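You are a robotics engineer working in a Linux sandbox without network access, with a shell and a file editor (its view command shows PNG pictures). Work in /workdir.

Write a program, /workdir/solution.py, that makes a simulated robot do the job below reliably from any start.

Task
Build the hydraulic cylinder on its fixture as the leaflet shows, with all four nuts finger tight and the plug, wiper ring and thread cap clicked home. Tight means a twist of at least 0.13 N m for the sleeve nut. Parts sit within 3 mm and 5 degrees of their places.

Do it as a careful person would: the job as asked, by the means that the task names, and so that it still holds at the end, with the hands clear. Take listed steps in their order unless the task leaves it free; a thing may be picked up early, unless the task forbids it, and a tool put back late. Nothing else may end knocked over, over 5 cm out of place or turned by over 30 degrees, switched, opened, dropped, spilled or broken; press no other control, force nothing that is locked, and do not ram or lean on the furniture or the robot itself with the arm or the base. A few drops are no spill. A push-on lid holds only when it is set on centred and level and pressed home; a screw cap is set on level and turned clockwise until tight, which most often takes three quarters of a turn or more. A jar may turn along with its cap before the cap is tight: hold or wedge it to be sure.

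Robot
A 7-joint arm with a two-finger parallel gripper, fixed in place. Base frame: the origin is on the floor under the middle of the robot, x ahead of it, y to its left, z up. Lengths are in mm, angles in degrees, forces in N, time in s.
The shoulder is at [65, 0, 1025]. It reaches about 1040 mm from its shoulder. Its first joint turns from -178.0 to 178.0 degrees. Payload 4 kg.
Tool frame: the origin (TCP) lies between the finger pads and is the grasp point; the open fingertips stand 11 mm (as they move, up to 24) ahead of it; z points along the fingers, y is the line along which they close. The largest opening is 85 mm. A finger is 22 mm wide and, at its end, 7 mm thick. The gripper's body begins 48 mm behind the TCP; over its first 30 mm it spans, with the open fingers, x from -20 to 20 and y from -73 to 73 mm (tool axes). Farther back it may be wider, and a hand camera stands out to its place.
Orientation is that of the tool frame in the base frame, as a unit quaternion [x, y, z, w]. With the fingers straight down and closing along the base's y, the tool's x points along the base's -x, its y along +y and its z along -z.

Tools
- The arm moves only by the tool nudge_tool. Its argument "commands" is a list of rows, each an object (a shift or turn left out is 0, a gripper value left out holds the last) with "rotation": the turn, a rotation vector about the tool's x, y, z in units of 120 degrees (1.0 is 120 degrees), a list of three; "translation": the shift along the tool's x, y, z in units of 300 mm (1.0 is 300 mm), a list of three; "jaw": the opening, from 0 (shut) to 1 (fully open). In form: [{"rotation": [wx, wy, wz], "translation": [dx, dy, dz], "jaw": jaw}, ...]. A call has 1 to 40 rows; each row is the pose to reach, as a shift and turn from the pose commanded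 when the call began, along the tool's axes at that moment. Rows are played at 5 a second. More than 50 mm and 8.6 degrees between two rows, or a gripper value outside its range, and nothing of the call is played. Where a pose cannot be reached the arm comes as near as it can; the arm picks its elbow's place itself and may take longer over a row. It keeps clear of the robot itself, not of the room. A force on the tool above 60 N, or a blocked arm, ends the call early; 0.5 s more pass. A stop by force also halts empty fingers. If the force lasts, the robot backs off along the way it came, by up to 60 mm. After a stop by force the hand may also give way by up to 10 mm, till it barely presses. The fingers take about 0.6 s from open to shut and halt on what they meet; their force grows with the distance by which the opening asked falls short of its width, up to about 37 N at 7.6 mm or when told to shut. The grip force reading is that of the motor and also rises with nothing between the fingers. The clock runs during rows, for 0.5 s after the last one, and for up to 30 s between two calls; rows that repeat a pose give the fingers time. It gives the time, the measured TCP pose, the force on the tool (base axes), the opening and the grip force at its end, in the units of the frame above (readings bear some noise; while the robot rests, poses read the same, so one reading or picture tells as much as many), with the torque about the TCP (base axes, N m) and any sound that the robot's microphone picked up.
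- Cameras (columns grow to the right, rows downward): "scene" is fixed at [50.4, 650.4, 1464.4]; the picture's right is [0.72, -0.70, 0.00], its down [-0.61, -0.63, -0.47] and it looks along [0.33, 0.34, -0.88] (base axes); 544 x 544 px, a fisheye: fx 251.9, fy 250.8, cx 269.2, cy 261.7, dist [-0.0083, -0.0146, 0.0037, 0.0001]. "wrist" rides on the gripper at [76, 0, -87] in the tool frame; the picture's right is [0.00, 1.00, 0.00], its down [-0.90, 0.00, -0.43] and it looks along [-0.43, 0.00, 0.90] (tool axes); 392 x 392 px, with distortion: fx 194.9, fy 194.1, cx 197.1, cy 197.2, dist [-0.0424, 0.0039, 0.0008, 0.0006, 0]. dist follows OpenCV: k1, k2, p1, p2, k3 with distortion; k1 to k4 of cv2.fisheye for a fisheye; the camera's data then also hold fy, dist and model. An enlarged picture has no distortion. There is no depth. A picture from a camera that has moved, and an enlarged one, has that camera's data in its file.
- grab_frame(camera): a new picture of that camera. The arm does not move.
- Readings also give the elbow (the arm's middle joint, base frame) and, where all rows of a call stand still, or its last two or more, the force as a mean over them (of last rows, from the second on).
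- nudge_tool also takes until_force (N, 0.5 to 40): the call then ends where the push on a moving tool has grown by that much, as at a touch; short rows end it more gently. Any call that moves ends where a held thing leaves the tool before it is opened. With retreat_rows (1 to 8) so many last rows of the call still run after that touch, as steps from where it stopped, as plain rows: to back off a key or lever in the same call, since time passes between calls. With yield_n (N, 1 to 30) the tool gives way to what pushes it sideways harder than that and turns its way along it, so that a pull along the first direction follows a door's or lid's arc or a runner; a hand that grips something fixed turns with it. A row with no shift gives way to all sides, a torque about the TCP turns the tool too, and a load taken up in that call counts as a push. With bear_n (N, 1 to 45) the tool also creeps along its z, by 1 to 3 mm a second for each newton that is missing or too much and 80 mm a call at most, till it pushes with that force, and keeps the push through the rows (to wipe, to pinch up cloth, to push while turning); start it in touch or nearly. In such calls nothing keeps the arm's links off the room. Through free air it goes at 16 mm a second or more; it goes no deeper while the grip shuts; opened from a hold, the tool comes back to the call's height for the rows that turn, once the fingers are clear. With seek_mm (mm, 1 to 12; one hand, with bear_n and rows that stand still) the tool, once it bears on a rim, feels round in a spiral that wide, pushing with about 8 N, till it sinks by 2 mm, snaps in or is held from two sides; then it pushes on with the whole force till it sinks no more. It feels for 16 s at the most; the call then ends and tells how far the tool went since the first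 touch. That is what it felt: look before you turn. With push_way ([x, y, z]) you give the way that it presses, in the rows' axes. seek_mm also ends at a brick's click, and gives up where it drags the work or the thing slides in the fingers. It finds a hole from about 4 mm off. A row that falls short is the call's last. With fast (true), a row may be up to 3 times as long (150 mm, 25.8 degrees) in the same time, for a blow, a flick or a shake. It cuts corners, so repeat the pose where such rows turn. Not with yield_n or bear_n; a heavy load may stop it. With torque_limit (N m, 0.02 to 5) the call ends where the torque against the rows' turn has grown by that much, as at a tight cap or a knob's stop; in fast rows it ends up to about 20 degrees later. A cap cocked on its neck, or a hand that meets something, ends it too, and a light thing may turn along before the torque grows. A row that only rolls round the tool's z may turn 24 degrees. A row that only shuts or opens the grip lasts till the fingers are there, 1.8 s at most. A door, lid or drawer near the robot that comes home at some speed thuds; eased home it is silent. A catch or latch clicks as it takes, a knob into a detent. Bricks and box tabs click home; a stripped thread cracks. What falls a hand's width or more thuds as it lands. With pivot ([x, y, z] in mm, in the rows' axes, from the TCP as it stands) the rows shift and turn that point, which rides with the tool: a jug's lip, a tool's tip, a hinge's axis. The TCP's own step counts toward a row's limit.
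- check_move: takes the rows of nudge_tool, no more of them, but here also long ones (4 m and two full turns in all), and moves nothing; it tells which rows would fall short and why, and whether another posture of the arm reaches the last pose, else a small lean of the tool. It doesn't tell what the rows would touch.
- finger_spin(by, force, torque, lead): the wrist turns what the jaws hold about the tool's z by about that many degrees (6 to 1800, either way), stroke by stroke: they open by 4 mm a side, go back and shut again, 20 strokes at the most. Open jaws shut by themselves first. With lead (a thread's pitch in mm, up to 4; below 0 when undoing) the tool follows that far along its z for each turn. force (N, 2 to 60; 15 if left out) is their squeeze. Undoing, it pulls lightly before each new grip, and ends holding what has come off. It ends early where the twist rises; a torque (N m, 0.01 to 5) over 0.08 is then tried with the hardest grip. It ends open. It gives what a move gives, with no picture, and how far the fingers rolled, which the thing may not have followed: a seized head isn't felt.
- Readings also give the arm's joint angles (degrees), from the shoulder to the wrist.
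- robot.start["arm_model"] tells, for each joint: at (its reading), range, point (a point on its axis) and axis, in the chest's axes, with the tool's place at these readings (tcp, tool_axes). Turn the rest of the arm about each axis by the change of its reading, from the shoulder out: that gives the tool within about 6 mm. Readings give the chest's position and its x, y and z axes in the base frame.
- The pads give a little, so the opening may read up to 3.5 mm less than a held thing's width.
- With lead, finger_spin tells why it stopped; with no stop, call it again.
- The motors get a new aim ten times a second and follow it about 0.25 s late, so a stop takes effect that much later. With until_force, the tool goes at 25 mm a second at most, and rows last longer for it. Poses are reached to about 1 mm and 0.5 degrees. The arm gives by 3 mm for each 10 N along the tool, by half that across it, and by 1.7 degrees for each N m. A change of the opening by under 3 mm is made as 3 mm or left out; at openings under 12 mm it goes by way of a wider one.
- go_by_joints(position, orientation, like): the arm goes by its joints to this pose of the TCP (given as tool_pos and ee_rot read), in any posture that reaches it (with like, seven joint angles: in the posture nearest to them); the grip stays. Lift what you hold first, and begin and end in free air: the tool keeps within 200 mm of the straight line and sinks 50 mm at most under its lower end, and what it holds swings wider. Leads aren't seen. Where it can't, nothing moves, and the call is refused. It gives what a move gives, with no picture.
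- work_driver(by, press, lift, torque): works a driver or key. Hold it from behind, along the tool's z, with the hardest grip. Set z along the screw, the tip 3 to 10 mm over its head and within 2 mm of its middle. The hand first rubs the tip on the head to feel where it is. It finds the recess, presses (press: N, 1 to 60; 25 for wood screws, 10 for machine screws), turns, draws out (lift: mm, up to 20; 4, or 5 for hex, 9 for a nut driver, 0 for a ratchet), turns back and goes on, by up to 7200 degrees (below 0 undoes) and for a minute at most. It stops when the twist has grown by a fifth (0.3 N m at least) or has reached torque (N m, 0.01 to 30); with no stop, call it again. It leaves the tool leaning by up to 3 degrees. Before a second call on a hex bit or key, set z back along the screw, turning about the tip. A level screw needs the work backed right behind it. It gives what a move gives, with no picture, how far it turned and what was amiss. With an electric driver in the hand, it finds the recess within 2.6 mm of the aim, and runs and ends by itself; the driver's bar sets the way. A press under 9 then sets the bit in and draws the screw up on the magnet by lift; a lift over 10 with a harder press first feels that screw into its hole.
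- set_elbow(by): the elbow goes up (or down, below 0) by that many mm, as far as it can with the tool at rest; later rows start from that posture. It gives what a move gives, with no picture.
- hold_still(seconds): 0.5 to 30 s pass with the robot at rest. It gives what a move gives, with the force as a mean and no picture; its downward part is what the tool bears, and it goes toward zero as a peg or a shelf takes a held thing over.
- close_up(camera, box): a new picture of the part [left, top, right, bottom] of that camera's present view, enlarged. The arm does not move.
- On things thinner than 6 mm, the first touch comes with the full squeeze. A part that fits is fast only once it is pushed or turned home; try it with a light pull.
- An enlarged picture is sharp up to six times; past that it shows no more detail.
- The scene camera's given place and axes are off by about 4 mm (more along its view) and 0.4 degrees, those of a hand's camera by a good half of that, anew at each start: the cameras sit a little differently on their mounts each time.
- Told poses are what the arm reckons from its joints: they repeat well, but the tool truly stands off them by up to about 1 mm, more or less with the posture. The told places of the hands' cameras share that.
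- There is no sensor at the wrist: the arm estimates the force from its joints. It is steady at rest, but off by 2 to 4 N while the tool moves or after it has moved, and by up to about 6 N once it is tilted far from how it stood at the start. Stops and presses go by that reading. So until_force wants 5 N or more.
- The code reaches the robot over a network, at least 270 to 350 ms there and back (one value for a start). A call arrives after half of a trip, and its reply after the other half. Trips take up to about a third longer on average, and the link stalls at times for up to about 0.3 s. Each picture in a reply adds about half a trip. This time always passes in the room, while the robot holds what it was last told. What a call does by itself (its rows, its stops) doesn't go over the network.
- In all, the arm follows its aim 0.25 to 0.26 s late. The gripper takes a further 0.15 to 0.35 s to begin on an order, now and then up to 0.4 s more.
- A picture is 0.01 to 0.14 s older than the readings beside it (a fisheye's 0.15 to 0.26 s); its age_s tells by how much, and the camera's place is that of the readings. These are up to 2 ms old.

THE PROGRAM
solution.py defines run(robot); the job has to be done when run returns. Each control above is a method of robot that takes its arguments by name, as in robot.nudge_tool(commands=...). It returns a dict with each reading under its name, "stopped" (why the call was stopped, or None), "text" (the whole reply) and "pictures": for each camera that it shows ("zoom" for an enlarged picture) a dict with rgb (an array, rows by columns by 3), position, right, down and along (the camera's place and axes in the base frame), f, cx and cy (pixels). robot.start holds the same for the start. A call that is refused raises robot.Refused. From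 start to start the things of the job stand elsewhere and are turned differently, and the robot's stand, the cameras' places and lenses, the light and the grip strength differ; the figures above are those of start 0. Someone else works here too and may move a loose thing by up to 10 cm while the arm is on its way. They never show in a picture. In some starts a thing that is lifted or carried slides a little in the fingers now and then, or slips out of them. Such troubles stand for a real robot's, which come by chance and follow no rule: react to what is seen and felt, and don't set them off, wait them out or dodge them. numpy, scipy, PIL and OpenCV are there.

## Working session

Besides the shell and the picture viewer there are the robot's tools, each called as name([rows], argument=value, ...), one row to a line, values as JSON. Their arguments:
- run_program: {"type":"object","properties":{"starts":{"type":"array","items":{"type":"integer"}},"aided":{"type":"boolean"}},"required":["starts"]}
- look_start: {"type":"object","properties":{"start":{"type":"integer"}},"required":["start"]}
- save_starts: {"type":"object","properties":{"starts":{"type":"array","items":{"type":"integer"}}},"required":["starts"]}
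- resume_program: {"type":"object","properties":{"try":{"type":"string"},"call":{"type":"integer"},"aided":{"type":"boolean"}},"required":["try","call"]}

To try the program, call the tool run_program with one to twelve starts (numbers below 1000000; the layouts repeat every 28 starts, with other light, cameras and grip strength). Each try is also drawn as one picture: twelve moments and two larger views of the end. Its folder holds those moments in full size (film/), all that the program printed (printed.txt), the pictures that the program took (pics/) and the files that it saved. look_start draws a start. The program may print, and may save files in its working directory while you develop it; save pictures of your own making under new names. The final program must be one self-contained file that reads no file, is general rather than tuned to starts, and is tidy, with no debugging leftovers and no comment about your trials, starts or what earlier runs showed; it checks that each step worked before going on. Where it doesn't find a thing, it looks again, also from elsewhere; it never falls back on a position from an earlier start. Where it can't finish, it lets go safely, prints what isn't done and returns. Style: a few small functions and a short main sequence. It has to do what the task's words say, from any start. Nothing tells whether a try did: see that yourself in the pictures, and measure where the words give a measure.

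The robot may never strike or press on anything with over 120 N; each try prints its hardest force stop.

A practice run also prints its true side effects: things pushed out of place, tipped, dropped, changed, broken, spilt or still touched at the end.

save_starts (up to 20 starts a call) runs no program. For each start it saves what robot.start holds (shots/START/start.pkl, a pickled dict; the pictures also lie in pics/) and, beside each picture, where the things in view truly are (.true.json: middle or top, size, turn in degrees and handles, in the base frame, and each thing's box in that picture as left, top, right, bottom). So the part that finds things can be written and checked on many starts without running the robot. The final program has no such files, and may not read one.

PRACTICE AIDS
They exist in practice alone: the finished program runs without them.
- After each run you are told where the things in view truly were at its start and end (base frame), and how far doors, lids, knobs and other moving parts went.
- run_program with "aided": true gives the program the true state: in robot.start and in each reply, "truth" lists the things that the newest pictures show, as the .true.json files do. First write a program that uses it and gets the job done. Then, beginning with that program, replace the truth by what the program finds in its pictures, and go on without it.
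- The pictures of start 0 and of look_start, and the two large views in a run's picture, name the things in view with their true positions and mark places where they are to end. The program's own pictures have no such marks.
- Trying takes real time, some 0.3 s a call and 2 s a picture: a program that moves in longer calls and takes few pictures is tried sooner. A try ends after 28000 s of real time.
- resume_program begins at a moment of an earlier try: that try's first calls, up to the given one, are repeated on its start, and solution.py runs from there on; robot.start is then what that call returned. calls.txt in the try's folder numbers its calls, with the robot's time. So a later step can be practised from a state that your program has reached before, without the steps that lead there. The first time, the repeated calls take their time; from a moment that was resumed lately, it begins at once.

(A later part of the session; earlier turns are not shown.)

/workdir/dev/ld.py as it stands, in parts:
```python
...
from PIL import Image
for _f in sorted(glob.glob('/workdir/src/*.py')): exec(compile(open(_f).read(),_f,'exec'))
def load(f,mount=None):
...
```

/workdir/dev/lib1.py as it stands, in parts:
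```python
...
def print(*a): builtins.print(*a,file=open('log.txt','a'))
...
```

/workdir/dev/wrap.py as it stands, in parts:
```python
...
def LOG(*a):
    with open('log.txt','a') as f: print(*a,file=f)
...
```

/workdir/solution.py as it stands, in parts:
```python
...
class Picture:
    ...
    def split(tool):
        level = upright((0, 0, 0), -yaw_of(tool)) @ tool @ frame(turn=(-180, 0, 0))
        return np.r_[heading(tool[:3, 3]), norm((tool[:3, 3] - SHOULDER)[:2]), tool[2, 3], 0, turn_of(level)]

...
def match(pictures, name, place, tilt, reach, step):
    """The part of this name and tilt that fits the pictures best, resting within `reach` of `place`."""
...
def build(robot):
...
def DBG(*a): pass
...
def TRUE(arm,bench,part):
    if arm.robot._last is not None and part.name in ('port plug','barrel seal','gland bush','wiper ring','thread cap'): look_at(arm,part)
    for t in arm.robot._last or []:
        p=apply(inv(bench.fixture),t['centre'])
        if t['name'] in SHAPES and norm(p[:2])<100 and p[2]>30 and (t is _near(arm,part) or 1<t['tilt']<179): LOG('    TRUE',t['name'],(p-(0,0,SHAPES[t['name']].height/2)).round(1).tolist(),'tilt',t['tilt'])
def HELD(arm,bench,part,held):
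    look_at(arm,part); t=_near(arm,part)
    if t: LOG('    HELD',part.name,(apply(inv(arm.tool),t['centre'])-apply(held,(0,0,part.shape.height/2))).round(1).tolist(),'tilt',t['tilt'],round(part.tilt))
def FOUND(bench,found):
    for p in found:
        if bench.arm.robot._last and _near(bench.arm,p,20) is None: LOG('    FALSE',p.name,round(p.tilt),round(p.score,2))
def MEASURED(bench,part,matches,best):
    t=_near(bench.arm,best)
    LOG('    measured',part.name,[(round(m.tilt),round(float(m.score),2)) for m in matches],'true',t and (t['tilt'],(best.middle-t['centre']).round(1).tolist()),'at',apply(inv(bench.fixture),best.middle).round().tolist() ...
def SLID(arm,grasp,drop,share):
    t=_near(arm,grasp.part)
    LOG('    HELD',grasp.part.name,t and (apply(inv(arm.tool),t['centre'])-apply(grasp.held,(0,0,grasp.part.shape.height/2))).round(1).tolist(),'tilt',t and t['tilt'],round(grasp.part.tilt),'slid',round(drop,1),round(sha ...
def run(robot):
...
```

```bash
cd /workdir && cat src/f_handle.py src/g_build.py
```

```text
# ---------------------------------------------------------------- handling

# Per standing part: its width between the pads, and the height of the fingertips above its foot.
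GRIPS = {"port plug": (18.8, 10.5), "barrel seal": (7.6, 0.7), "cylinder barrel": (48.6, 46), "piston rod": (15.8, 92),
         "stop tube": (29.3, 11), "gland bush": (48.8, 9.5), "head cap": (28, 18), "sleeve nut": (17, 8.5),
         "wiper ring": (25.7, 1.8), "thread cap": (18, 5)}
SEAL_WALL = 20.6
PAD = 6


def pad_height(lean):
    """How high the middle of the grip has to stay for the corners of the fingertips to clear a surface."""
    return 0.7 + PAD * np.cos(np.radians(lean)) + 10.5 * abs(np.sin(np.radians(lean)))


@dataclass
class Grasp:
    part: Part
    width: float
    yaw: float              # against the part's yaw
    lean: float = 0
    swivel: float = 0       # the change of lean that stands a fallen part up, or lays an inverted one down
    aside: float = 0        # from the part's axis to the middle of the grip
    lift: float = 0
    held: np.ndarray = None     # the part's pose in the tool frame, once it is taken
    seen: np.ndarray = None     # the same as the camera sees it, to tell a slide by

    @property
    def opening(self):
        return min(self.width + (9 if self.aside else 13), OPEN)

    @property
    def hover(self):
        """How far back the fingers are clear of the part."""
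        return max(self.part.hull[:, 2].max() - self.tool()[2, 3] + 36, 55) / np.cos(np.radians(self.lean))

    @property
    def ready(self):
        """Whether the part can be fitted as it is held."""
        return self.part.tilt < 30 and self.lean == 0

    @property
    def useful(self):
        """Whether it serves for more than bringing the part to a better place."""
        return self.ready or self.swivel != 0

    def tool(self):
        part, yaw = self.part, self.part.yaw + self.yaw
        point = apply(part.pose, (0, 0, GRIPS[part.name][1] + PAD)) if part.tilt < 30 else part.middle
        point[2] = max(point[2], part.hull[:, 2].min() + pad_height(self.lean) + self.lift)
        if self.swivel:
            to_be_down = np.sign(self.lean) * direction(yaw)
            point -= to_be_down * max(pad_height(self.lean + self.swivel) - ((part.hull - point) @ to_be_down).max(), 0)
        return pointing(point, yaw, self.lean) @ frame((0, self.aside, PAD - fingertip(self.width)))


def grasps(part):
    """All ways to take the part."""
    width, leans = GRIPS[part.name][0], (0, 8, 16, 24, 32, 40)
    yaws = range(30, 390, 60 if part.name == "sleeve nut" else 15)
    if part.tilt < 30:
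        sides = (SEAL_WALL, -SEAL_WALL) if part.name == "barrel seal" else (0,)
        return [Grasp(part, width, yaw, lean, aside=aside) for yaw, lean, aside in product(yaws, leans, sides)]
    if part.tilt > 150:
        return [Grasp(part, width, yaw, *way) for yaw in yaws for way in [(50, -90), (-40, 90)] + [(lean,) for lean in leans]]
    holds = [(width, 0), (width, 180)] + [(part.shape.height, yaw) for yaw in (90, 270) if part.shape.height < OPEN - 10]
    return ([Grasp(part, width, 180, 50, -part.tilt), Grasp(part, width, 0, -40, part.tilt)]
            + [Grasp(part, *hold, lean, lift=lift) for hold, lean, lift in product(holds, leans + (48,), (0, 8))])


def clearance(tool, grasp, points):
    """The least room between the hand and the points, on its way to `tool` and up again. Below 0 they overlap."""
    back = backed(tool, grasp.hover)
    if not reachable(tool) or overreach(tool @ frame((0, 0, 40 - grasp.hover))) > 0:
        return -np.inf
    boxes, room = hand_boxes(grasp.opening), np.inf
    for pose in (tool, back, raised(back, 50), raised(tool, 50), raised(tool, 100)):
        local = apply(inv(within_reach(pose)), points)[:, None]
        outside = np.maximum(boxes[:, 0] - local, local - boxes[:, 1])
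        room = min(room, (norm(np.maximum(outside, 0), axis=2) + np.minimum(outside.max(2), 0)).min(initial=99))
    return room


def plan_grasp(bench, part):
    """The best way to take the part."""
    def cost(grasp):
        detour = 0 if grasp.useful else 5 + grasp.lean / 20 + grasp.lift / 4
        return detour + abs(wrap(part.yaw + grasp.yaw - heading(part.middle))) / 100

    points, best, best_merit = bench.obstacles(part, part.middle), None, -np.inf
    for grasp in sorted(grasps(part), key=cost):
        if best_merit > 12 - cost(grasp):
            break
        room = clearance(grasp.tool(), grasp, points)
        merit = min(room, 12) + 3 * min(room - 2, 0) - cost(grasp)
        if room > -3 and merit > best_merit:
            best, best_merit = grasp, merit
    if best is None:
        raise Failed(f"there is no room to take the {part.name}")
    LOG('    plan',part.name,round(part.tilt),'turn',round(wrap(part.yaw+best.yaw-heading(part.middle))),'lean',best.lean,round(best.swivel),'w',best.width,best.lift,'r',round(norm((part.middle-SHOULDER)[:2])),round(best_merit,1))
    return best


def sight(picture, part, reach):
    """The pose of a resting part within `reach` of where it is thought to be, and the share of its outline found."""
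    turns = (-8, -4, 0, 4, 8) if part.shape.period > 1 or part.lying else (0,)
    poses = [upright(part.middle, turn) @ frame(-part.middle) @ part.pose for turn in turns]
    return fit([picture], part.shape, best_match([picture], part.shape, poses, reach, 0.6))


def take(bench, part):
    """Lifts the part. Returns the grasp."""
    arm, grasp = bench.arm, plan_grasp(bench, part)
    part.score = 2
    arm.travel(backed(grasp.tool(), grasp.hover), bench.free_height(), grasp.opening)
    pose, share = sight(look_at(arm, part), part, 6)
    LOG('    sight',part.name,(pose-part.pose)[:3,3].round(1).tolist(),round(share,2))
    if share < 0.27:
        raise Lost(f"the {part.name} is not where it was")
    part.pose = pose
    tool = grasp.tool()
    arm.play([backed(tool, back) for back in np.r_[np.arange(grasp.hover, 8, -10), 6, 3, 0]], until_force=12)
    if arm.tool[2, 3] < tool[2, 3] + 3:
        arm.jaws(0)
    if abs(arm.gap - grasp.width) > 3.5:
        let_go(bench, grasp)
        raise Lost(f"the fingers did not close on the {part.name}")
    grasp.held = inv(arm.tool) @ part.pose
    grasp.held[1, 3] -= apply(inv(arm.tool), part.middle)[1] + grasp.aside
    part.pose = arm.tool @ grasp.held
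    grasp.seen = inv(arm.tool) @ sight(look_at(arm, part), part, 2)[0]
    bench.loose.remove(part)
    bench.held = grasp
    arm.play([within_reach(raised(arm.aim, height)) for height in (3, 8, 16, 28, 42, 60)])
    check_grip(bench, grasp)
    return grasp


def check_grip(bench, grasp):
    """Keeps track of the held part. One that has slipped out is to be looked for below the hand."""
    arm, part = bench.arm, grasp.part
    part.pose = arm.tool @ grasp.held
    if arm.gap < grasp.width - 3.5:
        bench.loose.append(Part(part.name, upright((*part.middle[:2], bench.level)), 2))
        raise Lost(f"the {part.name} slipped out")


def track_slide(bench, grasp):
    """How far the held part has slid down in the fingers. Takes that into account; inf if the part is askew."""
    arm, shape = bench.arm, grasp.part.shape
    check_grip(bench, grasp)
    picture, before = look_at(arm, grasp.part), arm.tool @ grasp.seen
    picture.others = bench.fitted
    guess = best_match([picture], shape, [raised(before, -drop) for drop in np.arange(-2, 14, 0.5)], 0.6, 0.6)
    pose, share = fit([picture], shape, guess, (0.2, 0.2, 1, 0.1, 0.1, 1))
    drop = before[2, 3] - pose[2, 3]
    SLID(arm,grasp,drop,share)
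    if share < 0.3:
        return np.inf
    if drop > 1.5:
        grasp.held, grasp.seen = (frame((0, 0, drop)) @ pose for pose in (grasp.held, grasp.seen))
    return drop


def carry(bench, grasp, pose):
    """Takes the held part over everything to this pose."""
    try:
        bench.arm.travel(pose @ inv(grasp.held), bench.free_height(grasp.part))
    finally:
        check_grip(bench, grasp)


def room_to_take(part, points, enough):
    """The room that the best useful grasp has, as far as it is short of `enough`."""
    room = -np.inf
    for grasp in (grasp for grasp in grasps(part) if grasp.useful):
        room = max(room, clearance(grasp.tool(), grasp, points)) if room < enough else room
    return min(room, enough)


def free_place(bench, grasp):
    """A pose on the bench for the held part, with room to let it go and to take it again."""
    part, lean = grasp.part, grasp.lean + grasp.swivel
    now = wrap(yaw_of(bench.arm.tool) - heading(part.middle))
    best, best_room = None, 0
    for spot in bench.free_spots():
        points = bench.obstacles(part, spot)
        for turn in sorted(range(-120, 121, 30), key=lambda turn: abs(turn - now)):
            pose = part.shape.resting(spot, pointing((0, 0, 0), heading(spot) + turn, lean) @ grasp.held)
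            room = min(clearance(pose @ inv(grasp.held), grasp, points),
                       cKDTree(points[:, :2]).query(apply(pose, part.shape.hull)[:, :2])[0].min(), 20)
            if room > best_room:
                room = min(room, max(room_to_take(Part(part.name, pose), points, 20), 1))
            if room > best_room:
                best, best_room = pose, room
            if room == 20:
                return best
    if best is None:
        raise Failed(f"there is no room to put the {part.name} down")
    return best


def put_down(bench, grasp):
    """Sets the held part on a free place, turned by the grasp's swivel."""
    arm, part, place = bench.arm, grasp.part, free_place(bench, grasp)
    carry(bench, grasp, raised(place, 20))
    arm.shift(-28, 1.5, until_force=6)
    check_grip(bench, grasp)
    LOG('    put',(part.pose-place)[:3,3].round(1).tolist(),round(part.tilt))
    let_go(bench, grasp)
    part.pose = place
    bench.loose.append(part)


def let_go(bench, grasp):
    arm, bench.held = bench.arm, None
    arm.jaws(grasp.opening - 4)
    arm.play([backed(arm.aim, back) for back in (3, 8, 16, 28, 42, 60)])


def fetch(bench, name):
    """Takes the part standing and with upright fingers; where need be, it is first brought nearer or stood up."""
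    for _ in range(8):
        grasp = take(bench, bench.find(name))
        if grasp.ready and not grasp.swivel:
            return grasp
        put_down(bench, grasp)
    raise Failed(f"the {name} can't be taken upright")


# ---------------------------------------------------------------- fitting

@dataclass
class Step:
    """Where a part goes, in the fixture's frame. Heights are those of the part's foot."""
    name: str
    entry: float                # it meets the rim or the rod's tip
    rest: float                 # the fingers let go
    seat: float                 # it is home
    press_gap: float = None     # the opening with which the fingertips press it home
    clicks: bool = False
    bears: bool = True          # it bears at `rest`, else the hand can't follow it further
    at: tuple = (0, 0)


LEAFLET = [
    Step("port plug", 37, 29.5, 28, press_gap=0, clicks=True, at=PORT),
    Step("barrel seal", 45, 44, 32, press_gap=40.5),
    Step("cylinder barrel", 44, 37, 37),
    Step("piston rod", 107, 44, 44),
    Step("stop tube", 180, 99, 60, bears=False),
    Step("gland bush", 180, 103, 99, press_gap=22, bears=False),
    Step("head cap", 180, 116, 116),
    *(Step("sleeve nut", 141, 140, 132, at=rod) for rod in TIE_RODS),
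    Step("wiper ring", 180, 145.5, 144, press_gap=18.5, clicks=True),
    Step("thread cap", 180, 168, 166.5, press_gap=0, clicks=True),
]
NUT_PITCH, NUT_TWIST = 1.5, 0.25


def hold_over(bench, grasp, step):
    """Carries the held part over its place. Returns its pose just above the entry, by a fresh look at the fixture."""
    turn = yaw_of(pointing((0, 0, 0), 90) @ grasp.held)
    place = upright((*step.at, step.entry + 4), 90 * round(turn / 90) if step.name == "head cap" else turn)
    carry(bench, grasp, raised(bench.fixture, 14) @ place)
    picture = bench.arm.look(apply(bench.fixture, (*step.at, step.entry)), 70)
    picture.others = bench.fitted + [grasp.part]
    fixture, share = fit([picture], FIXTURE, bench.fixture, (1, 1, 0.05, 0.01, 0.01, 0.1))
    LOG('    refit',step.name,(inv(bench.fixture)@fixture)[:3,3].round(2).tolist(),round(share,2))
    return (fixture if share > 0.4 and norm((fixture - bench.fixture)[:3, 3]) < 2 else bench.fixture) @ place


def height_of(bench, grasp):
    check_grip(bench, grasp)
    return grasp.part.foot[2] - bench.level


def lower(bench, grasp, step):
    """Lowers the held part, slowly at the entry and at the end, till it bears or is down."""
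    arm, floor = bench.arm, step.rest - (7 if step.bears else 0)
    start = height = height_of(bench, grasp)
    path = []
    while height > floor:
        height = max(height - (1.3 if height > step.entry - 3 or height < step.rest + 6 else 4), floor)
        path.append(raised(arm.aim, height - start))
    arm.play(path, until_force=7)
    LOG('    lowered',step.name,(inv(bench.fixture)@arm.tool@grasp.held)[:3,3].round(1).tolist())


def insert(bench, grasp, step, above):
    """Brings the held part down from the pose `above`, feeling for the way in where it lands early. False if it stays out."""
    def is_in():
        return arm.clicked or height_of(bench, grasp) < step.rest + 3

    arm = bench.arm
    arm.clicked = False
    arm.move(above @ inv(grasp.held), 5)
    for _ in range(3):
        lower(bench, grasp, step)
        if not is_in():
            track_slide(bench, grasp)
        if not is_in():
            arm.play([arm.aim] * 3, bear_n=10, seek_mm=3)
            LOG('    sought',step.name,(inv(bench.fixture)@arm.tool@grasp.held)[:3,3].round(1).tolist())
        if is_in():
            return True
    arm.shift(step.entry + 10 - height_of(bench, grasp), 5)
    return False


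def set_on(bench, step, wary):
    """Fetches a part and sets it on its place. One that won't go in, or hangs low in the fingers, is put back."""
    grasp = fetch(bench, step.name)
    above = hold_over(bench, grasp, step)
    if track_slide(bench, grasp) > 3.5 and wary or not insert(bench, grasp, step, above):
        put_down(bench, grasp)
        raise Lost(f"the {step.name} did not sit well in the fingers")
    if step.name == "sleeve nut":
        spin(bench.arm, 1650)
    let_go(bench, grasp)


def press(bench, part, step):
    """Presses on the part's top with the fingertips till it clicks or is down on its seat. False if it isn't there.

    A ring may sit askew, so the hand is turned by a right angle before it presses harder.
    """
    arm = bench.arm
    for turn, limit in ((90, 27), (0, 34), (90, 42), (0, 50), (90, 50)):
        top = pointing(apply(part.pose, (0, 0, part.shape.height + fingertip(step.press_gap))), yaw_of(bench.fixture) + turn)
        arm.travel(raised(top, 30), bench.free_height(), step.press_gap)
        arm.shift(-12)
        idle = arm.reply["wrist_force"][2]
        arm.shift(-26, 1.5, until_force=6)
        for _ in range(25):
            push, proud = arm.reply["wrist_force"][2] - idle, arm.tool[2, 3] - top[2, 3]
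            home = push > 12 and (arm.clicked if step.clicks else proud < 1.2)
            if home or push > limit or not -3 < proud < step.rest - step.seat + 6:
                break
            arm.play([raised(arm.aim, -1.5), raised(arm.aim, -3)])
        LOG('    pressed',part.name,round(push,1),round(proud,1),arm.clicked)
        arm.shift(30 + push)
        if proud < -3 or proud < 2 and (arm.clicked or not step.clicks):
            return proud >= -3
    raise Failed(f"the {part.name} does not go home")


def locate(bench, part, least_share=0.35):
    """Measures a part that should be on its seat, from further views where need be. False if it isn't there."""
    arm, pictures = bench.arm, []
    turns = range(0, 60, 6) if part.shape.period == 60 else (0,)
    guesses = [raised(part.pose, height) @ upright((0, 0, 0), turn) for height in range(-1, 12) for turn in turns]
    for view in (None, 40, -40):
        if view is not None:
            bench.face(part.middle, 260, FROM_ABOVE, view)
        pictures.append(look_at(arm, part))
        pictures[-1].others = bench.fitted
        pose, share = fit(pictures, part.shape, best_match(pictures, part.shape, guesses, 1.3, 0.6), (0.5, 0.5, 1, 0.1, 0.1, 3))
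        LOG('    locate',part.name,(inv(part.pose)@pose)[:3,3].round(1).tolist(),round(share,2))
        if share > least_share and (pose[2, 3] < part.foot[2] + 2.5 or view == -40):
            part.pose = pose
            return True
    return False


def fit_part(bench, step):
    """Fits one part and makes sure of it. One that slips out right over its place may have dropped into it."""
    part = Part(step.name, bench.fixture @ upright((*step.at, step.seat)))
    for attempt in range(10):
        slipped = None
        try:
            set_on(bench, step, wary=attempt < 4)
        except Lost as trouble:
            LOG('    LOST',trouble)
            print(f"{trouble}; trying again")
            slipped, bench.held = bench.held, None
            if slipped is None or norm((slipped.part.foot - part.foot)[:2]) > 10:
                continue
            let_go(bench, slipped)
        if locate(bench, part, 0.5 if slipped else 0.35) if step.press_gap is None else press(bench, part, step):
            break
    else:
        raise Failed(f"the {step.name} could not be fitted")
    TRUE(bench.arm,bench,part)
    if part.foot[2] - bench.level > (step.rest if step.name == "sleeve nut" else step.seat) + 3:
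        raise Failed(f"the {step.name} is not down on its seat")
    bench.fitted.append(part)


# ---------------------------------------------------------------- the nuts

def spin(arm, degrees, **options):
    """Screws a nut down by so many degrees, or till the twist rises. Returns how far the fingers rolled."""
    rolled = 0
    while rolled < degrees - 30:
        reply = arm.note(arm.robot.finger_spin(by=degrees - rolled, lead=NUT_PITCH, **options))
        rolled += reply["fingers rolled"]
        if reply["stopped"] or reply["fingers rolled"] < 30:
            break
    return rolled


def twist_felt(reply):
    """The twist at which the last turning ended (N m)."""
    stop = reply["stopped"] or ""
    slipped = re.search(r"at about ([\d.]+) N m", stop)
    return NUT_TWIST if "torque asked for" in stop else float(slipped[1]) if slipped else 0


def tighten(bench, nut):
    """Turns a nut till it is tight. True if it was so already."""
    arm, ahead = bench.arm, heading(nut.middle)
    grasp = Grasp(nut, GRIPS[nut.name][0], ahead - nut.yaw)
    arm.travel(raised(grasp.tool(), 55), bench.free_height(), grasp.opening - 4)
    nut.pose = raised(nut.pose, bench.level + 132 - nut.foot[2])
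    if not locate(bench, nut):
        raise Failed("a sleeve nut has come off")
    grasp.yaw = wrap(nut.yaw + 90 - ahead, 60) + ahead - nut.yaw
    seated = nut.foot[2] < bench.level + 135
    arm.travel(raised(grasp.tool(), 20), bench.free_height(), grasp.opening - 4)
    arm.move(grasp.tool(), 4, until_force=10)
    rolled = spin(arm, 1800, torque=NUT_TWIST)
    twist = twist_felt(arm.reply)
    LOG('    tight',seated,rolled,twist)
    arm.shift(50)
    TRUE(arm,bench,nut)
    return seated and rolled < 60 and twist > 0.18


def tighten_nuts(bench):
    """Goes round the nuts crosswise till none of them turns any further."""
    loose = [part for part in bench.fitted if part.name == "sleeve nut"]
    for _ in range(5):
        loose = [nut for nut in loose if not tighten(bench, nut)]
    if loose:
        raise Failed("a sleeve nut does not get tight")


# ---------------------------------------------------------------- the job

def stand_clear(arm, bench):
    """Puts down what the fingers still hold, and takes the hand up and away."""
    try:
        if bench and bench.held:
            put_down(bench, bench.held)
    except (Failed, arm.robot.Refused) as trouble:
        print(f"could not put the part on a free place: {trouble}")
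        arm.shift(-400, 5, until_force=6)
        let_go(bench, bench.held)
    arm.shift(max(HIGH - arm.tool[2, 3], 0), 10)


def build(robot):
    arm, bench, to_do = Arm(robot), None, list(LEAFLET)
    try:
        bench = Bench(arm)
        for step, following in zip(LEAFLET, LEAFLET[1:] + [None]):
            fit_part(bench, step)
            if step.name == "sleeve nut" and following.name != step.name:
                tighten_nuts(bench)
            to_do.remove(step)
        print("The cylinder is built.")
    except (Failed, robot.Refused) as trouble:
        LOG('FAILED',trouble)
        print(f"Stopped: {trouble}. Not done: {', '.join(step.name for step in to_do)}.")
    stand_clear(arm, bench)
```

```bash
cd /workdir && cat dev/mk.sh dev/aid.py dev/main.py dev/e19.py dev/sm.py; ls runs | tail -20
```

```text
cd /workdir; cat src/*.py dev/wrap.py "$@" > solution.py
def DBG(*a): pass
def _near(arm,part,r=60):
    ts=[t for t in arm.robot._last or [] if t['name']==part.name and norm(t['centre']-part.middle)<r]
    return min(ts,key=lambda t:norm(t['centre']-part.middle),default=None)
def TRUE(arm,bench,part):
    if arm.robot._last is not None and part.name in ('port plug','barrel seal','gland bush','wiper ring','thread cap'): look_at(arm,part)
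    for t in arm.robot._last or []:
        p=apply(inv(bench.fixture),t['centre'])
        if t['name'] in SHAPES and norm(p[:2])<100 and p[2]>30 and (t is _near(arm,part) or 1<t['tilt']<179): LOG('    TRUE',t['name'],(p-(0,0,SHAPES[t['name']].height/2)).round(1).tolist(),'tilt',t['tilt'])
def HELD(arm,bench,part,held):
    look_at(arm,part); t=_near(arm,part)
    if t: LOG('    HELD',part.name,(apply(inv(arm.tool),t['centre'])-apply(held,(0,0,part.shape.height/2))).round(1).tolist(),'tilt',t['tilt'],round(part.tilt))
def FOUND(bench,found):
    for p in found:
        if bench.arm.robot._last and _near(bench.arm,p,20) is None: LOG('    FALSE',p.name,round(p.tilt),round(p.score,2))
def MEASURED(bench,part,matches,best):
    t=_near(bench.arm,best)
    LOG('    measured',part.name,[(round(m.tilt),round(float(m.score),2)) for m in matches],'true',t and (t['tilt'],(best.middle-t['centre']).round(1).tolist()),'at',apply(inv(bench.fixture),best.middle).round().tolist())
def SLID(arm,grasp,drop,share):
    t=_near(arm,grasp.part)
    LOG('    HELD',grasp.part.name,t and (apply(inv(arm.tool),t['centre'])-apply(grasp.held,(0,0,grasp.part.shape.height/2))).round(1).tolist(),'tilt',t and t['tilt'],round(grasp.part.tilt),'slid',round(drop,1),round(share,2))
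def run(robot):
    global SPY
    SPY=Spy(robot)
    try: build(SPY)
    except Exception: LOG('FAILED CRASH',_tb.format_exc()); print('CRASH')
def run(robot):
    global SPY
    SPY=Spy(robot)
    try:
        bench=Bench(Arm(SPY)); arm=bench.arm
        rng=np.random.default_rng(int(bench.fixture[0,3]*1000))
        for name in rng.choice(list(dict.fromkeys(PARTS)),4,replace=False):
            name=str(name)
            try:
                g=fetch(bench,name); step=[s for s in LEAFLET if s.name==name][0]
                goal=pointing(apply(bench.fixture,(*step.at,0)),yaw_of(bench.fixture)+90); h=bench.free_height(g.part)
                goal[2,3]=h; up=within_reach(raised(arm.aim,h-arm.aim[2,3])); arm.move(up)
                path=swing(up,within_reach(goal),arm.reply['joint angles'][6]); k=int(rng.integers(0,len(path)))
                arm.play(path[:k]); arm.play((path[k:]+path[-1:]*3)[:3],jaw=g.opening+10); bench.held=None
                p=(arm.tool@g.held)[:3,3]; bench.loose.append(Part(name,upright((*p[:2],bench.level)),2))
                bench.face(apply(bench.fixture,(0,0,0))*.3+.7*np.array([*p[:2],bench.level]),470,FROM_ABOVE); arm.look(np.array([*p[:2],bench.level]),600)
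                ts=[t for t in SPY._last if t['name']==name and all(norm(t['centre']-o.middle)>15 for o in bench.loose[:-1] if o.name==name)]
                LOG('    DROPPED',name,apply(inv(bench.fixture),p).round().tolist(),'->',[(apply(inv(bench.fixture),t['centre']).round().tolist(),t['tilt']) for t in ts])
                if name=='sleeve nut': others=[o for o in bench.loose[:-1] if o.name==name]
                for _ in range(5):
                    try: g=fetch(bench,name); put_down(bench,g); LOG('    RECOVERED',name); break
                    except Lost as e: LOG('    LOST',name,e); bench.held=None
            except Failed as e:
                LOG('FAILED',name,e); bench.held=None; arm.jaws(85); arm.shift(30)
    except Exception: LOG('FAILED CRASH',_tb.format_exc()); print('CRASH')
import sys,glob,re
short={'port plug':'plug','barrel seal':'seal','cylinder barrel':'barrel','piston rod':'rod','stop tube':'tube','gland bush':'gland','head cap':'head','sleeve nut':'nut','wiper ring':'wiper','thread cap':'cap'}
for d in sorted(glob.glob(f'/workdir/runs/{sys.argv[1]}*')):
    out=[]
    for l in open(d+'/log.txt'):
        if re.match(r'    |FAILED|REFUSED|  File|\w+Error',l) and re.search(sys.argv[2],l):
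            l=l.strip()
            for a,b in short.items(): l=l.replace(a,b)
            out.append(re.sub(r'(\d)\.0\b',r'\1',l).replace(', ',',')[:150])
    print('##',d[-11:],' | '.join(out))
028_start57
028_start59
028_start60
028_start61
028_start62
028_start63
029_start59
029_start64
030_start65
030_start66
030_start67
030_start68
031_start69
031_start70
031_start71
031_start72
031_start73
031_start74
031_start75
031_start76
```

```bash
cd /workdir && cat dev/wrap.py && cat > dev/final.py <<'EOF'
import glob,re
src=''.join(open(f).read() for f in sorted(glob.glob('/workdir/src/*.py')))
out=[l for l in src.split('\n') if not re.match(r'\s+(LOG|DBG|TRUE|FOUND|MEASURED|SLID|HELD)\(',l)]
s='\n'.join(out).replace('def build(robot):','def run(robot):')
open('/workdir/solution.py','w').write(s)
print(len(out),'lines; longest',max(map(len,out)), 'over 130:',sum(len(l)>130 for l in out))
EOF
python3 dev/final.py && python3 -c "import ast;ast.parse(open('/workdir/solution.py').read())" && grep -nE 'LOG|DBG|TRUE|FOUND' solution.py; cat dev/slips.py
```

```text
# ======== development wrapper ========
import pickle as _pk, time as _time, inspect as _ins, traceback as _tb
def LOG(*a):
    with open('log.txt','a') as f: print(*a,file=f)
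_STD=('clock','tool_pos','ee_rot','wrist_force','ft_torque','finger_gap','grasp_force','joint angles','elbow','chest position','chest axes',"joints allow a turn about the tool's z of")
class Spy:
    def __init__(s,robot,n0=0):
        s._r=robot; s.start=dict(robot.start); s.Refused=robot.Refused; s.n=n0; s.truth={}; s._last=robot.start.get('truth'); s._t=_time.time()
        if 'wrist' not in (s.start.get('pictures') or {}):
            s.start['pictures']=robot.grab_frame(camera='wrist')['pictures']; s.n=globals().get('N0',0)+1
    def __getattr__(s,name):
        def call(**k):
            who='<'.join(f.function for f in _ins.stack(0)[1:7] if f.function not in ('play','run','_run','<module>','_run_code','_run_module_as_main','<lambda>'))
            opt={a:(len(b) if a=='commands' else b) for a,b in k.items() if a not in('position','orientation','like')}
            if 'commands' in k: opt['d']=(np.array(k['commands'][-1]['translation'])*300).round(1).tolist(); opt['jaw']=round(k['commands'][-1].get('jaw',-1/85)*85,1)
            try: o=getattr(s._r,name)(**k)
            except s._r.Refused as e: LOG('REFUSED',name,who,opt,e); raise
            s.n+=1
            if 'truth' in o: s._last=o['truth']
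            if 'tool_pos' in o:
                R=Rotation.from_quat(o['ee_rot']).as_matrix()
                extra=[l for l in o['text'].split('\n') if l.split(':')[0] not in _STD]
                LOG(f"{s.n} {o['clock']} {name[:6]} {who} {opt} p{o['tool_pos']} yaw{np.degrees(np.arctan2(R[1,0],R[0,0])):.1f} z{np.degrees(R[:2,2]).round(1)} F{o['wrist_force']} T{o['ft_torque']} g{o['finger_gap']}/{o['grasp_force']} j{np.round(o['joint angles']).astype(int).tolist()}",o['stopped'] or '',extra or '')
                s._o=o
            else: LOG(s.n,name,who,opt)
            if o.get('pictures'):
                for c,p in o['pictures'].items():
                    last=s.__dict__.get('_o',s.start)
                    _pk.dump(dict(data={a:b for a,b in p.items() if a!='rgb'},png=cv2.imencode('.png',p['rgb'])[1],tool=(last['tool_pos'],last['ee_rot']),gap=last['finger_gap'],truth=o.get('truth'),who=who,mount=getattr(s.__dict__.get('arm'),'mount',None),fixture=getattr(s.__dict__.get('bench'),'fixture',None),fitted=[(p.name,p.pose) for p in getattr(s.__dict__.get('bench'),'fitted',[])]),open(f'p{s.n:04d}.pk','wb'))
            return o
        return call
_arm_init=Arm.__init__
def _init(self,robot): _arm_init(self,robot); robot.arm=self
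Arm.__init__=_init
_bench_init=Bench.__init__
def _binit(self,arm): arm.robot.bench=self; _bench_init(self,arm); LOG('    FIX',self.fixture[:3,3].round(2).tolist(),round(yaw_of(self.fixture),2),arm.mount[:3,3].round(2).tolist(),turn_of(arm.mount).round(2).tolist())
Bench.__init__=_binit
1311 lines; longest 134 over 130: 2
import glob,re,sys,os
for d in sorted(glob.glob('/workdir/runs/*')):
    if d.split('/')[-1][:3]<sys.argv[1] or not os.path.exists(d+'/log.txt'): continue
    L=open(d+'/log.txt').read().split('\n'); t0=None; n=0; out=[]; fx=None
    for i,l in enumerate(L):
        if l.startswith('    FIX'): fx=eval(re.search(r'\[.*?\]',l)[0])
        if 'jaws<take' in l and "'jaw': 0.0" in l: t0=float(l.split()[1]); n+=1; p0=eval(re.search(r' p(\[.*?\])',l)[1])
        if 'left the tool' in l and l[0]!=' ' and t0 and 'press' not in l:
            p=eval(re.search(r' p(\[.*?\])',l)[1]); nm=[x for x in L[i:i+3] if 'LOST' in x]
            out.append(f"{nm[0].split()[-3] if nm else '?'} t{float(l.split()[1])-t0:.1f} up{p[2]-p0[2]:.0f} side{((p[0]-p0[0])**2+(p[1]-p0[1])**2)**.5:.0f} fix{((p[0]-fx[0])**2+(p[1]-fx[1])**2)**.5 if fx else 0:.0f}")
    if out: print(d[-11:],n,out)
```

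run_program(starts=[100,101,102,103])

```text
start 100: the program ran to its end; ended at 1421 s after 412 calls; force stops 0; side effects: none; picture: runs/032_start100/film.png
truly, at the start (base frame, mm): barrel seal middle [234.0, 539.0, 754.0], turned -81.0 degrees; cylinder barrel middle [229.0, 722.0, 775.0], turned -10.0 degrees; piston rod middle [177.0, 617.0, 808.0], turned 124.0 degrees; stop tube middle [99.0, 568.0, 751.0], turned -168.0 degrees; gland bush middle [154.0, 441.0, 749.0], turned -25.0 degrees; head cap middle [443.0, 628.0, 754.0], turned 135.0 degrees; sleeve nut middle [559.0, 259.0, 750.0], turned 115.0 degrees; sleeve nut middle [422.0, 268.0, 750.0], turned -29.0 degrees; sleeve nut middle [240.0, 438.0, 750.0], turned -18.0 degrees; sleeve nut middle [640.0, 327.0, 750.0], turned -159.0 degrees; wiper ring middle [337.0, 320.0, 745.0], turned -136.0 degrees; port plug middle [559.0, 494.0, 750.0], turned -165.0 degrees; thread cap middle [528.0, 291.0, 749.0], turned 149.0 degrees
truly, at the end (base frame, mm): piston rod middle [389.0, 474.0, 852.0], turned 89.0 degrees; head cap middle [389.0, 474.0, 870.0], turned 135.0 degrees; sleeve nut middle [346.0, 474.0, 882.0], turned 89.0 degrees; sleeve nut middle [389.0, 516.0, 882.0], turned 179.0 degrees; sleeve nut middle [389.0, 431.0, 882.0], turned 176.0 degrees; sleeve nut middle [431.0, 474.0, 882.0], turned 13.0 degrees; wiper ring middle [389.0, 474.0, 889.0], turned -141.0 degrees; port plug middle [447.0, 416.0, 779.0], turned -164.0 degrees; thread cap middle [389.0, 474.0, 916.0], turned 165.0 degrees; seal rest middle [234.0, 539.0, 746.0], turned -81.0 degrees; cylinder leaflet middle [578.0, 749.0, 873.0], turned -53.0 degrees
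The cylinder is built.

start 101: the program ran to its end; ended at 1362 s after 381 calls; force stops 0; side effects: none; picture: runs/032_start101/film.png
truly, at the start (base frame, mm): barrel seal middle [159.0, 496.0, 754.0], turned -39.0 degrees; cylinder barrel middle [-3.0, 594.0, 775.0], turned 19.0 degrees; piston rod middle [350.0, 566.0, 808.0], turned 97.0 degrees; stop tube middle [53.0, 692.0, 751.0], turned -75.0 degrees; gland bush middle [222.0, 688.0, 749.0], turned 15.0 degrees; head cap middle [583.0, 386.0, 754.0], turned -59.0 degrees; sleeve nut middle [549.0, 202.0, 750.0], turned -86.0 degrees; sleeve nut middle [285.0, 266.0, 750.0], turned -172.0 degrees; sleeve nut middle [420.0, 207.0, 750.0], turned 136.0 degrees; sleeve nut middle [575.0, 151.0, 750.0], turned -15.0 degrees; wiper ring middle [681.0, 335.0, 745.0], turned 173.0 degrees; port plug middle [471.0, 241.0, 750.0], turned -93.0 degrees; thread cap middle [299.0, 324.0, 749.0], turned 62.0 degrees; seal rest middle [159.0, 496.0, 746.0], turned -39.0 degrees
truly, at the end (base frame, mm): barrel seal middle [354.0, 438.0, 774.0], turned -99.0 degrees; cylinder barrel middle [353.0, 438.0, 812.0], turned -23.0 degrees; piston rod middle [354.0, 439.0, 852.0], turned 83.0 degrees; head cap middle [354.0, 439.0, 870.0], turned -45.0 degrees; sleeve nut middle [311.0, 439.0, 882.0], turned -154.0 degrees; sleeve nut middle [353.0, 396.0, 882.0], turned 52.0 degrees; sleeve nut middle [396.0, 439.0, 882.0], turned -49.0 degrees; sleeve nut middle [353.0, 481.0, 882.0], turned -120.0 degrees; wiper ring middle [354.0, 439.0, 889.0], turned -127.0 degrees; port plug middle [411.0, 381.0, 779.0], turned -78.0 degrees; thread cap middle [354.0, 439.0, 916.0], turned 107.0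 degrees; seal rest middle [159.0, 496.0, 746.0], turned -39.0 degrees; cylinder leaflet middle [560.0, 664.0, 873.0], turned -48.0 degrees
The cylinder is built.

start 102: the program ran to its end; ended at 538 s after 269 calls; force stops 0; side effects: none; picture: runs/032_start102/film.png
truly, at the start (base frame, mm): barrel seal middle [274.0, 294.0, 754.0], turned -56.0 degrees; cylinder barrel middle [286.0, 606.0, 775.0], turned 49.0 degrees; piston rod middle [414.0, 504.0, 808.0], turned 97.0 degrees; stop tube middle [504.0, 435.0, 751.0], turned 14.0 degrees; gland bush middle [140.0, 562.0, 749.0], turned -75.0 degrees; head cap middle [622.0, 218.0, 754.0], turned 74.0 degrees; sleeve nut middle [402.0, 250.0, 750.0], turned 62.0 degrees; sleeve nut middle [814.0, 302.0, 750.0], turned -138.0 degrees; sleeve nut middle [534.0, 253.0, 750.0], turned -87.0 degrees; sleeve nut middle [596.0, 390.0, 750.0], turned -5.0 degrees; wiper ring middle [708.0, 88.0, 745.0], turned -140.0 degrees; port plug middle [517.0, 161.0, 750.0], turned -180.0 degrees; thread cap middle [502.0, 120.0, 749.0], turned -140.0 degrees; seal rest middle [274.0, 294.0, 746.0], turned -56.0 degrees
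truly, at the end (base frame, mm): 
the head cap slipped out; trying again
Stopped: the head cap was not found. Not done: head cap, sleeve nut, sleeve nut, sleeve nut, sleeve nut, wiper ring, thread cap.

start 103: the program ran to its end; ended at 1428 s after 425 calls; force stops 0; side effects: none; picture: runs/032_start103/film.png
truly, at the start (base frame, mm): barrel seal middle [237.0, 474.0, 754.0], turned -13.0 degrees; cylinder barrel middle [331.0, 279.0, 775.0], turned 96.0 degrees; piston rod middle [352.0, 634.0, 808.0], turned 96.0 degrees; stop tube middle [148.0, 611.0, 751.0], turned -74.0 degrees; gland bush middle [187.0, 346.0, 749.0], turned -79.0 degrees; head cap middle [542.0, 371.0, 754.0], turned -37.0 degrees; sleeve nut middle [335.0, 556.0, 750.0], turned 63.0 degrees; sleeve nut middle [606.0, 144.0, 750.0], turned 88.0 degrees; sleeve nut middle [247.0, 311.0, 750.0], turned 168.0 degrees; sleeve nut middle [502.0, 163.0, 750.0], turned -139.0 degrees; wiper ring middle [449.0, 303.0, 745.0], turned 68.0 degrees; port plug middle [491.0, 240.0, 750.0], turned -65.0 degrees; thread cap middle [587.0, 286.0, 749.0], turned -179.0 degrees; seal rest middle [237.0, 474.0, 746.0], turned -13.0 degrees
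truly, at the end (base frame, mm): cylinder barrel middle [354.0, 439.0, 812.0], turned 101.0 degrees; piston rod middle [354.0, 439.0, 852.0], turned 72.0 degrees; head cap middle [353.0, 439.0, 870.0], turned -46.0 degrees; sleeve nut middle [353.0, 396.0, 882.0], turned 171.0 degrees; sleeve nut middle [311.0, 439.0, 882.0], turned 29.0 degrees; sleeve nut middle [353.0, 481.0, 882.0], turned 2.0 degrees; sleeve nut middle [396.0, 439.0, 882.0], turned 75.0 degrees; wiper ring middle [353.0, 439.0, 889.0], turned 68.0 degrees; port plug middle [411.0, 381.0, 779.0], turned -51.0 degrees; thread cap middle [354.0, 439.0, 916.0], turned -156.0 degrees; seal rest middle [237.0, 474.0, 746.0], turned -13.0 degrees; cylinder leaflet middle [503.0, 746.0, 873.0], turned -47.0 degrees
the stop tube slipped out; trying again
The cylinder is built.
```

```bash
cd /workdir && ls runs/032_start102 && cat runs/032_start102/printed.txt && tail -80 runs/032_start102/calls.txt | cut -c1-200 && ls runs/032_start102/pics | tail -50
```

```text
calls.txt
film
film.png
pics
printed.txt
solution.py
the head cap slipped out; trying again
Stopped: the head cap was not found. Not done: head cap, sleeve nut, sleeve nut, sleeve nut, sleeve nut, wiper ring, thread cap.
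190 379.2 s nudge_tool
191 379.5 s close_up
192 382.3 s nudge_tool
193 382.7 s close_up
194 386.0 s nudge_tool
195 386.4 s close_up
196 388.2 s set_elbow
197 390.5 s nudge_tool
198 390.9 s close_up
199 394.6 s nudge_tool
200 394.9 s close_up
201 400.6 s nudge_tool
202 400.9 s close_up
203 403.8 s nudge_tool
204 404.1 s close_up
205 409.2 s nudge_tool
206 409.6 s close_up
207 411.1 s close_up
208 413.2 s nudge_tool
209 413.6 s close_up
210 418.1 s nudge_tool
211 418.4 s close_up
212 421.3 s nudge_tool
213 421.7 s close_up
214 424.7 s nudge_tool
215 425.1 s close_up
216 428.6 s nudge_tool
217 428.9 s close_up
218 433.1 s nudge_tool
219 433.4 s close_up
220 436.2 s nudge_tool
221 436.6 s close_up
222 440.9 s nudge_tool
223 441.2 s close_up
224 442.9 s close_up
225 444.5 s set_elbow
226 446.6 s nudge_tool
227 446.9 s close_up
228 452.7 s nudge_tool
229 453.0 s close_up
230 455.9 s nudge_tool
231 456.3 s close_up
232 459.0 s nudge_tool
233 459.3 s close_up
234 462.8 s nudge_tool
235 463.1 s close_up
236 465.0 s set_elbow
237 467.3 s nudge_tool
238 467.7 s close_up
239 471.2 s nudge_tool
240 471.6 s close_up
241 477.2 s nudge_tool
242 477.5 s close_up
243 480.5 s nudge_tool
244 480.9 s close_up
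245 488.2 s nudge_tool
246 488.5 s close_up
247 490.1 s close_up
248 492.2 s nudge_tool
249 492.7 s close_up
250 497.4 s nudge_tool
251 497.8 s close_up
252 500.7 s nudge_tool
253 501.1 s close_up
254 504.1 s nudge_tool
255 504.5 s close_up
256 508.1 s nudge_tool
257 508.5 s close_up
258 512.3 s nudge_tool
259 512.6 s close_up
260 515.4 s nudge_tool
261 515.8 s close_up
262 524.0 s nudge_tool
263 524.4 s close_up
264 526.0 s close_up
265 528.9 s nudge_tool
266 529.2 s close_up
267 534.3 s nudge_tool
268 534.7 s close_up
269 538.2 s nudge_tool
260_zoom.json
260_zoom.png
262_zoom.json
262_zoom.png
263_zoom.json
263_zoom.png
267_zoom.json
267_zoom.png
269_zoom.json
269_zoom.png
271_zoom.json
271_zoom.png
273_zoom.json
273_zoom.png
275_zoom.json
275_zoom.png
278_zoom.json
278_zoom.png
281_zoom.json
281_zoom.png
283_zoom.json
283_zoom.png
285_zoom.json
285_zoom.png
287_zoom.json
287_zoom.png
288_zoom.json
288_zoom.png
290_zoom.json
290_zoom.png
293_zoom.json
293_zoom.png
295_zoom.json
295_zoom.png
297_zoom.json
297_zoom.png
299_zoom.json
299_zoom.png
301_zoom.json
301_zoom.png
303_zoom.json
303_zoom.png
306_zoom.json
306_zoom.png
307_zoom.json
307_zoom.png
309_zoom.json
309_zoom.png
311_zoom.json
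311_zoom.png
```

View /workdir/runs/032_start102/film.png

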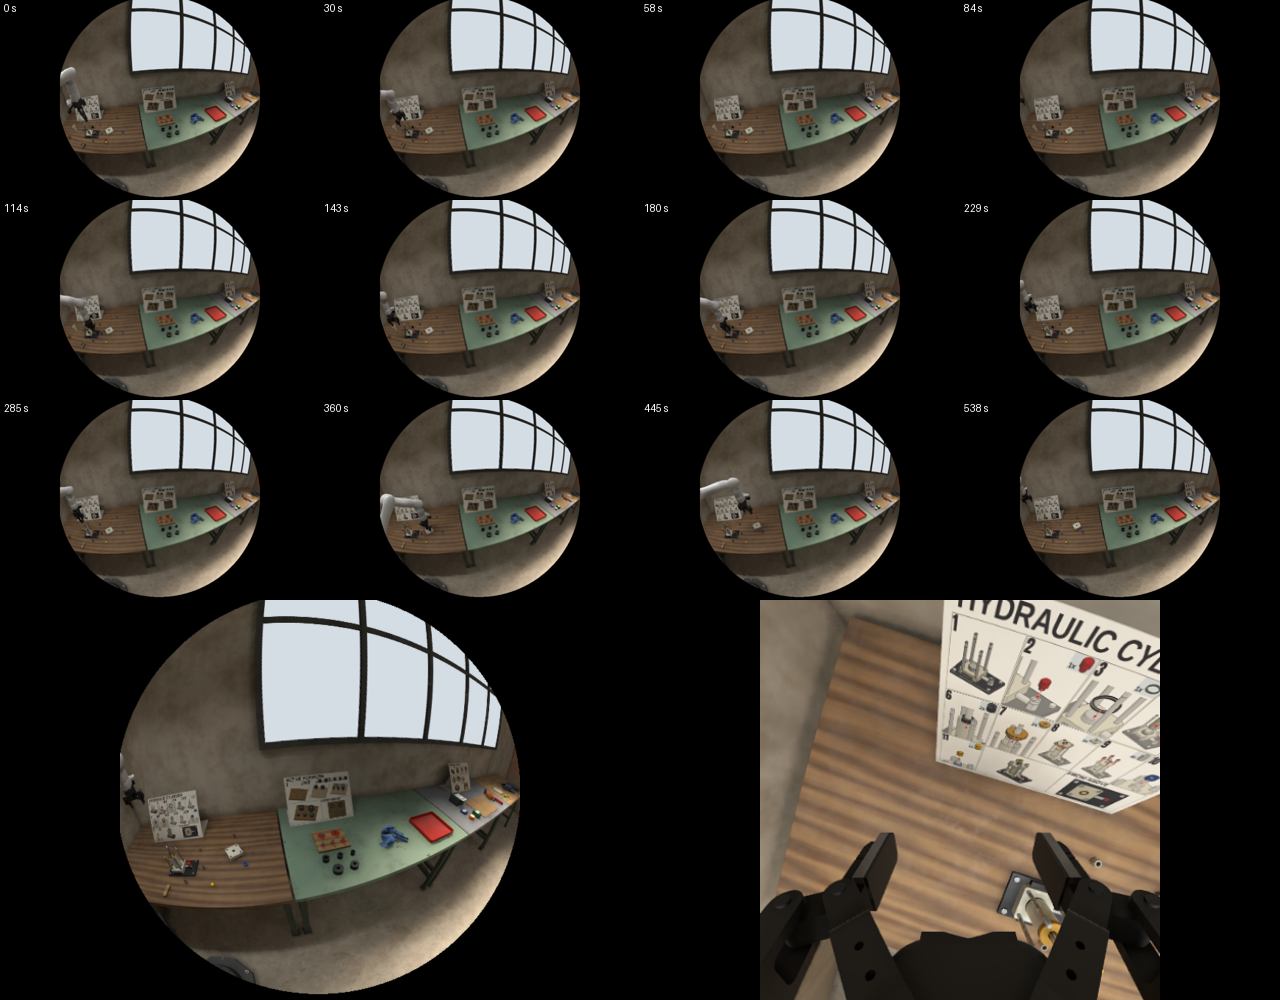

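```bash
cd /workdir && sed -n 165,192p runs/032_start102/calls.txt | tr '\n' ';'; ls runs/032_start102/pics | grep png | tr '\n' ' ' | tail -c 1100; ls runs/032_start102/film; cat dev/pv.py; cat dev/ld.py
```

```text
165 334.0 s nudge_tool;166 335.1 s nudge_tool;167 338.7 s nudge_tool;168 340.0 s nudge_tool;169 341.2 s nudge_tool;170 342.6 s nudge_tool;171 343.8 s nudge_tool;172 345.2 s nudge_tool;173 347.9 s nudge_tool;174 348.2 s close_up;175 349.7 s close_up;176 351.7 s nudge_tool;177 352.1 s close_up;178 355.8 s nudge_tool;179 356.1 s close_up;180 359.8 s nudge_tool;181 361.7 s nudge_tool;182 362.1 s close_up;183 364.4 s nudge_tool;184 365.9 s nudge_tool;185 367.8 s nudge_tool;186 368.2 s close_up;187 374.2 s nudge_tool;188 374.6 s close_up;189 376.5 s set_elbow;190 379.2 s nudge_tool;191 379.5 s close_up;192 382.3 s nudge_tool;oom.png 081_zoom.png 084_zoom.png 086_zoom.png 090_zoom.png 094_zoom.png 095_zoom.png 116_zoom.png 117_zoom.png 119_zoom.png 121_zoom.png 125_zoom.png 128_zoom.png 129_zoom.png 135_zoom.png 137_zoom.png 138_zoom.png 141_zoom.png 143_zoom.png 147_zoom.png 150_zoom.png 151_zoom.png 157_zoom.png 159_zoom.png 160_zoom.png 162_zoom.png 165_zoom.png 168_zoom.png 171_zoom.png 172_zoom.png 178_zoom.png 180_zoom.png 181_zoom.png 184_zoom.png 186_zoom.png 189_zoom.png 193_zoom.png 194_zoom.png 209_zoom.png 210_zoom.png 212_zoom.png 214_zoom.png 218_zoom.png 222_zoom.png 224_zoom.png 228_zoom.png 230_zoom.png 232_zoom.png 235_zoom.png 237_zoom.png 240_zoom.png 242_zoom.png 244_zoom.png 245_zoom.png 247_zoom.png 249_zoom.png 251_zoom.png 254_zoom.png 256_zoom.png 258_zoom.png 260_zoom.png 262_zoom.png 263_zoom.png 267_zoom.png 269_zoom.png 271_zoom.png 273_zoom.png 275_zoom.png 278_zoom.png 281_zoom.png 283_zoom.png 285_zoom.png 287_zoom.png 288_zoom.png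 290_zoom.png 293_zoom.png 295_zoom.png 297_zoom.png 299_zoom.png 301_zoom.png 303_zoom.png 306_zoom.png 307_zoom.png 309_zoom.png 311_zoom.png 00_0s.png
01_30s.png
02_58s.png
03_84s.png
04_114s.png
05_143s.png
06_180s.png
07_229s.png
08_285s.png
09_360s.png
10_445s.png
11_538s.png
exec(open('/workdir/dev/ld.py').read())
d=sys.argv[1]; fs=sorted(glob.glob(d+'/p0*.pk'))
if len(sys.argv)>4: fs=[f for f in fs if eval(sys.argv[4],dict(n=int(f[-7:-3]),w=who(f)))]
sheet([overlay(load(f),text=f[-7:-3]+' '+who(f)[5:25]) for f in fs],int(sys.argv[2]),size=int(sys.argv[3]))
import pickle,glob,sys,re,os
from PIL import Image
for _f in sorted(glob.glob('/workdir/src/*.py')): exec(compile(open(_f).read(),_f,'exec'))
def load(f,mount=None):
    d=pickle.load(open(f,'rb')); data=dict(d['data'],rgb=cv2.imdecode(d['png'],1))
    tool=frame(d['tool'][0],Rotation.from_quat(d['tool'][1]).as_rotvec(degrees=True))
    m=mount if mount is not None else d['mount'] if d['mount'] is not None else np.eye(4)
    p=Picture(data,tool,d['gap'],m); p.truth=d['truth']; p.who=d['who']; p.name=f; p.fixture=d.get('fixture'); p.fitted=[Part(*x) for x in d.get('fitted',[])]; return p
def who(f): return pickle.load(open(f,'rb'))['who']
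def overlay(p,items=(),sc=1,text=None):
    im=cv2.resize(p.rgb.astype(np.uint8),None,fx=sc,fy=sc,interpolation=cv2.INTER_CUBIC)
    for shape,pose in items:
        pts,n=p.outline(shape,pose)
        for q in p.project(apply(pose,pts)):
            if np.abs(q).max()<2000: cv2.circle(im,tuple(((q+0.5)*sc*16-8).astype(int)),10,(0,255,0),-1,cv2.LINE_AA,4)
    if text: cv2.putText(im,text,(3,14),0,0.45,(255,255,0),1)
    return im
def sheet(ims,cols,out='/workdir/v/a.png',size=None):
    ims=[cv2.resize(i,(size,size*i.shape[0]//i.shape[1]),interpolation=cv2.INTER_AREA) if size else i for i in ims]
    while len(ims)%cols: ims.append(ims[0]*0)
    Image.fromarray(np.vstack([np.hstack(ims[i:i+cols]) for i in range(0,len(ims),cols)]).astype(np.uint8)).save(out)

def LOG(*a): pass
def DBG(*a): pass
```

```bash
cd /workdir && cat > dev/zs.py <<'EOF'
import sys,cv2,numpy as np
d=sys.argv[1]; cols=int(sys.argv[2]); size=int(sys.argv[3]); ims=[]
for n in sys.argv[4:]:
    im=cv2.resize(cv2.imread(f'{d}/pics/{int(n):03d}_zoom.png'),(size,size),interpolation=cv2.INTER_AREA); cv2.putText(im,n,(3,14),0,0.5,(0,255,255),1); ims.append(im)
while len(ims)%cols: ims.append(ims[0]*0)
cv2.imwrite('/workdir/v/a.png',np.vstack([np.hstack(ims[i:i+cols]) for i in range(0,len(ims),cols)]))
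EOF
python3 dev/zs.py runs/032_start102 4 300 210 212 218 222 224 230 232 244; cat runs/032_start102/pics/224_zoom.json | head -50 | tr -d '\n ' 
```

```text
{"position":[10.2,617.9,1218.5],"right":[0.9969,0.0798,0.0016],"down":[0.0765,-0.9609,0.2663],"along":[0.0228,-0.2653,-0.9639],"f":458.2,"cx":196.5,"cy":313.7,"age_s":0.04}
```

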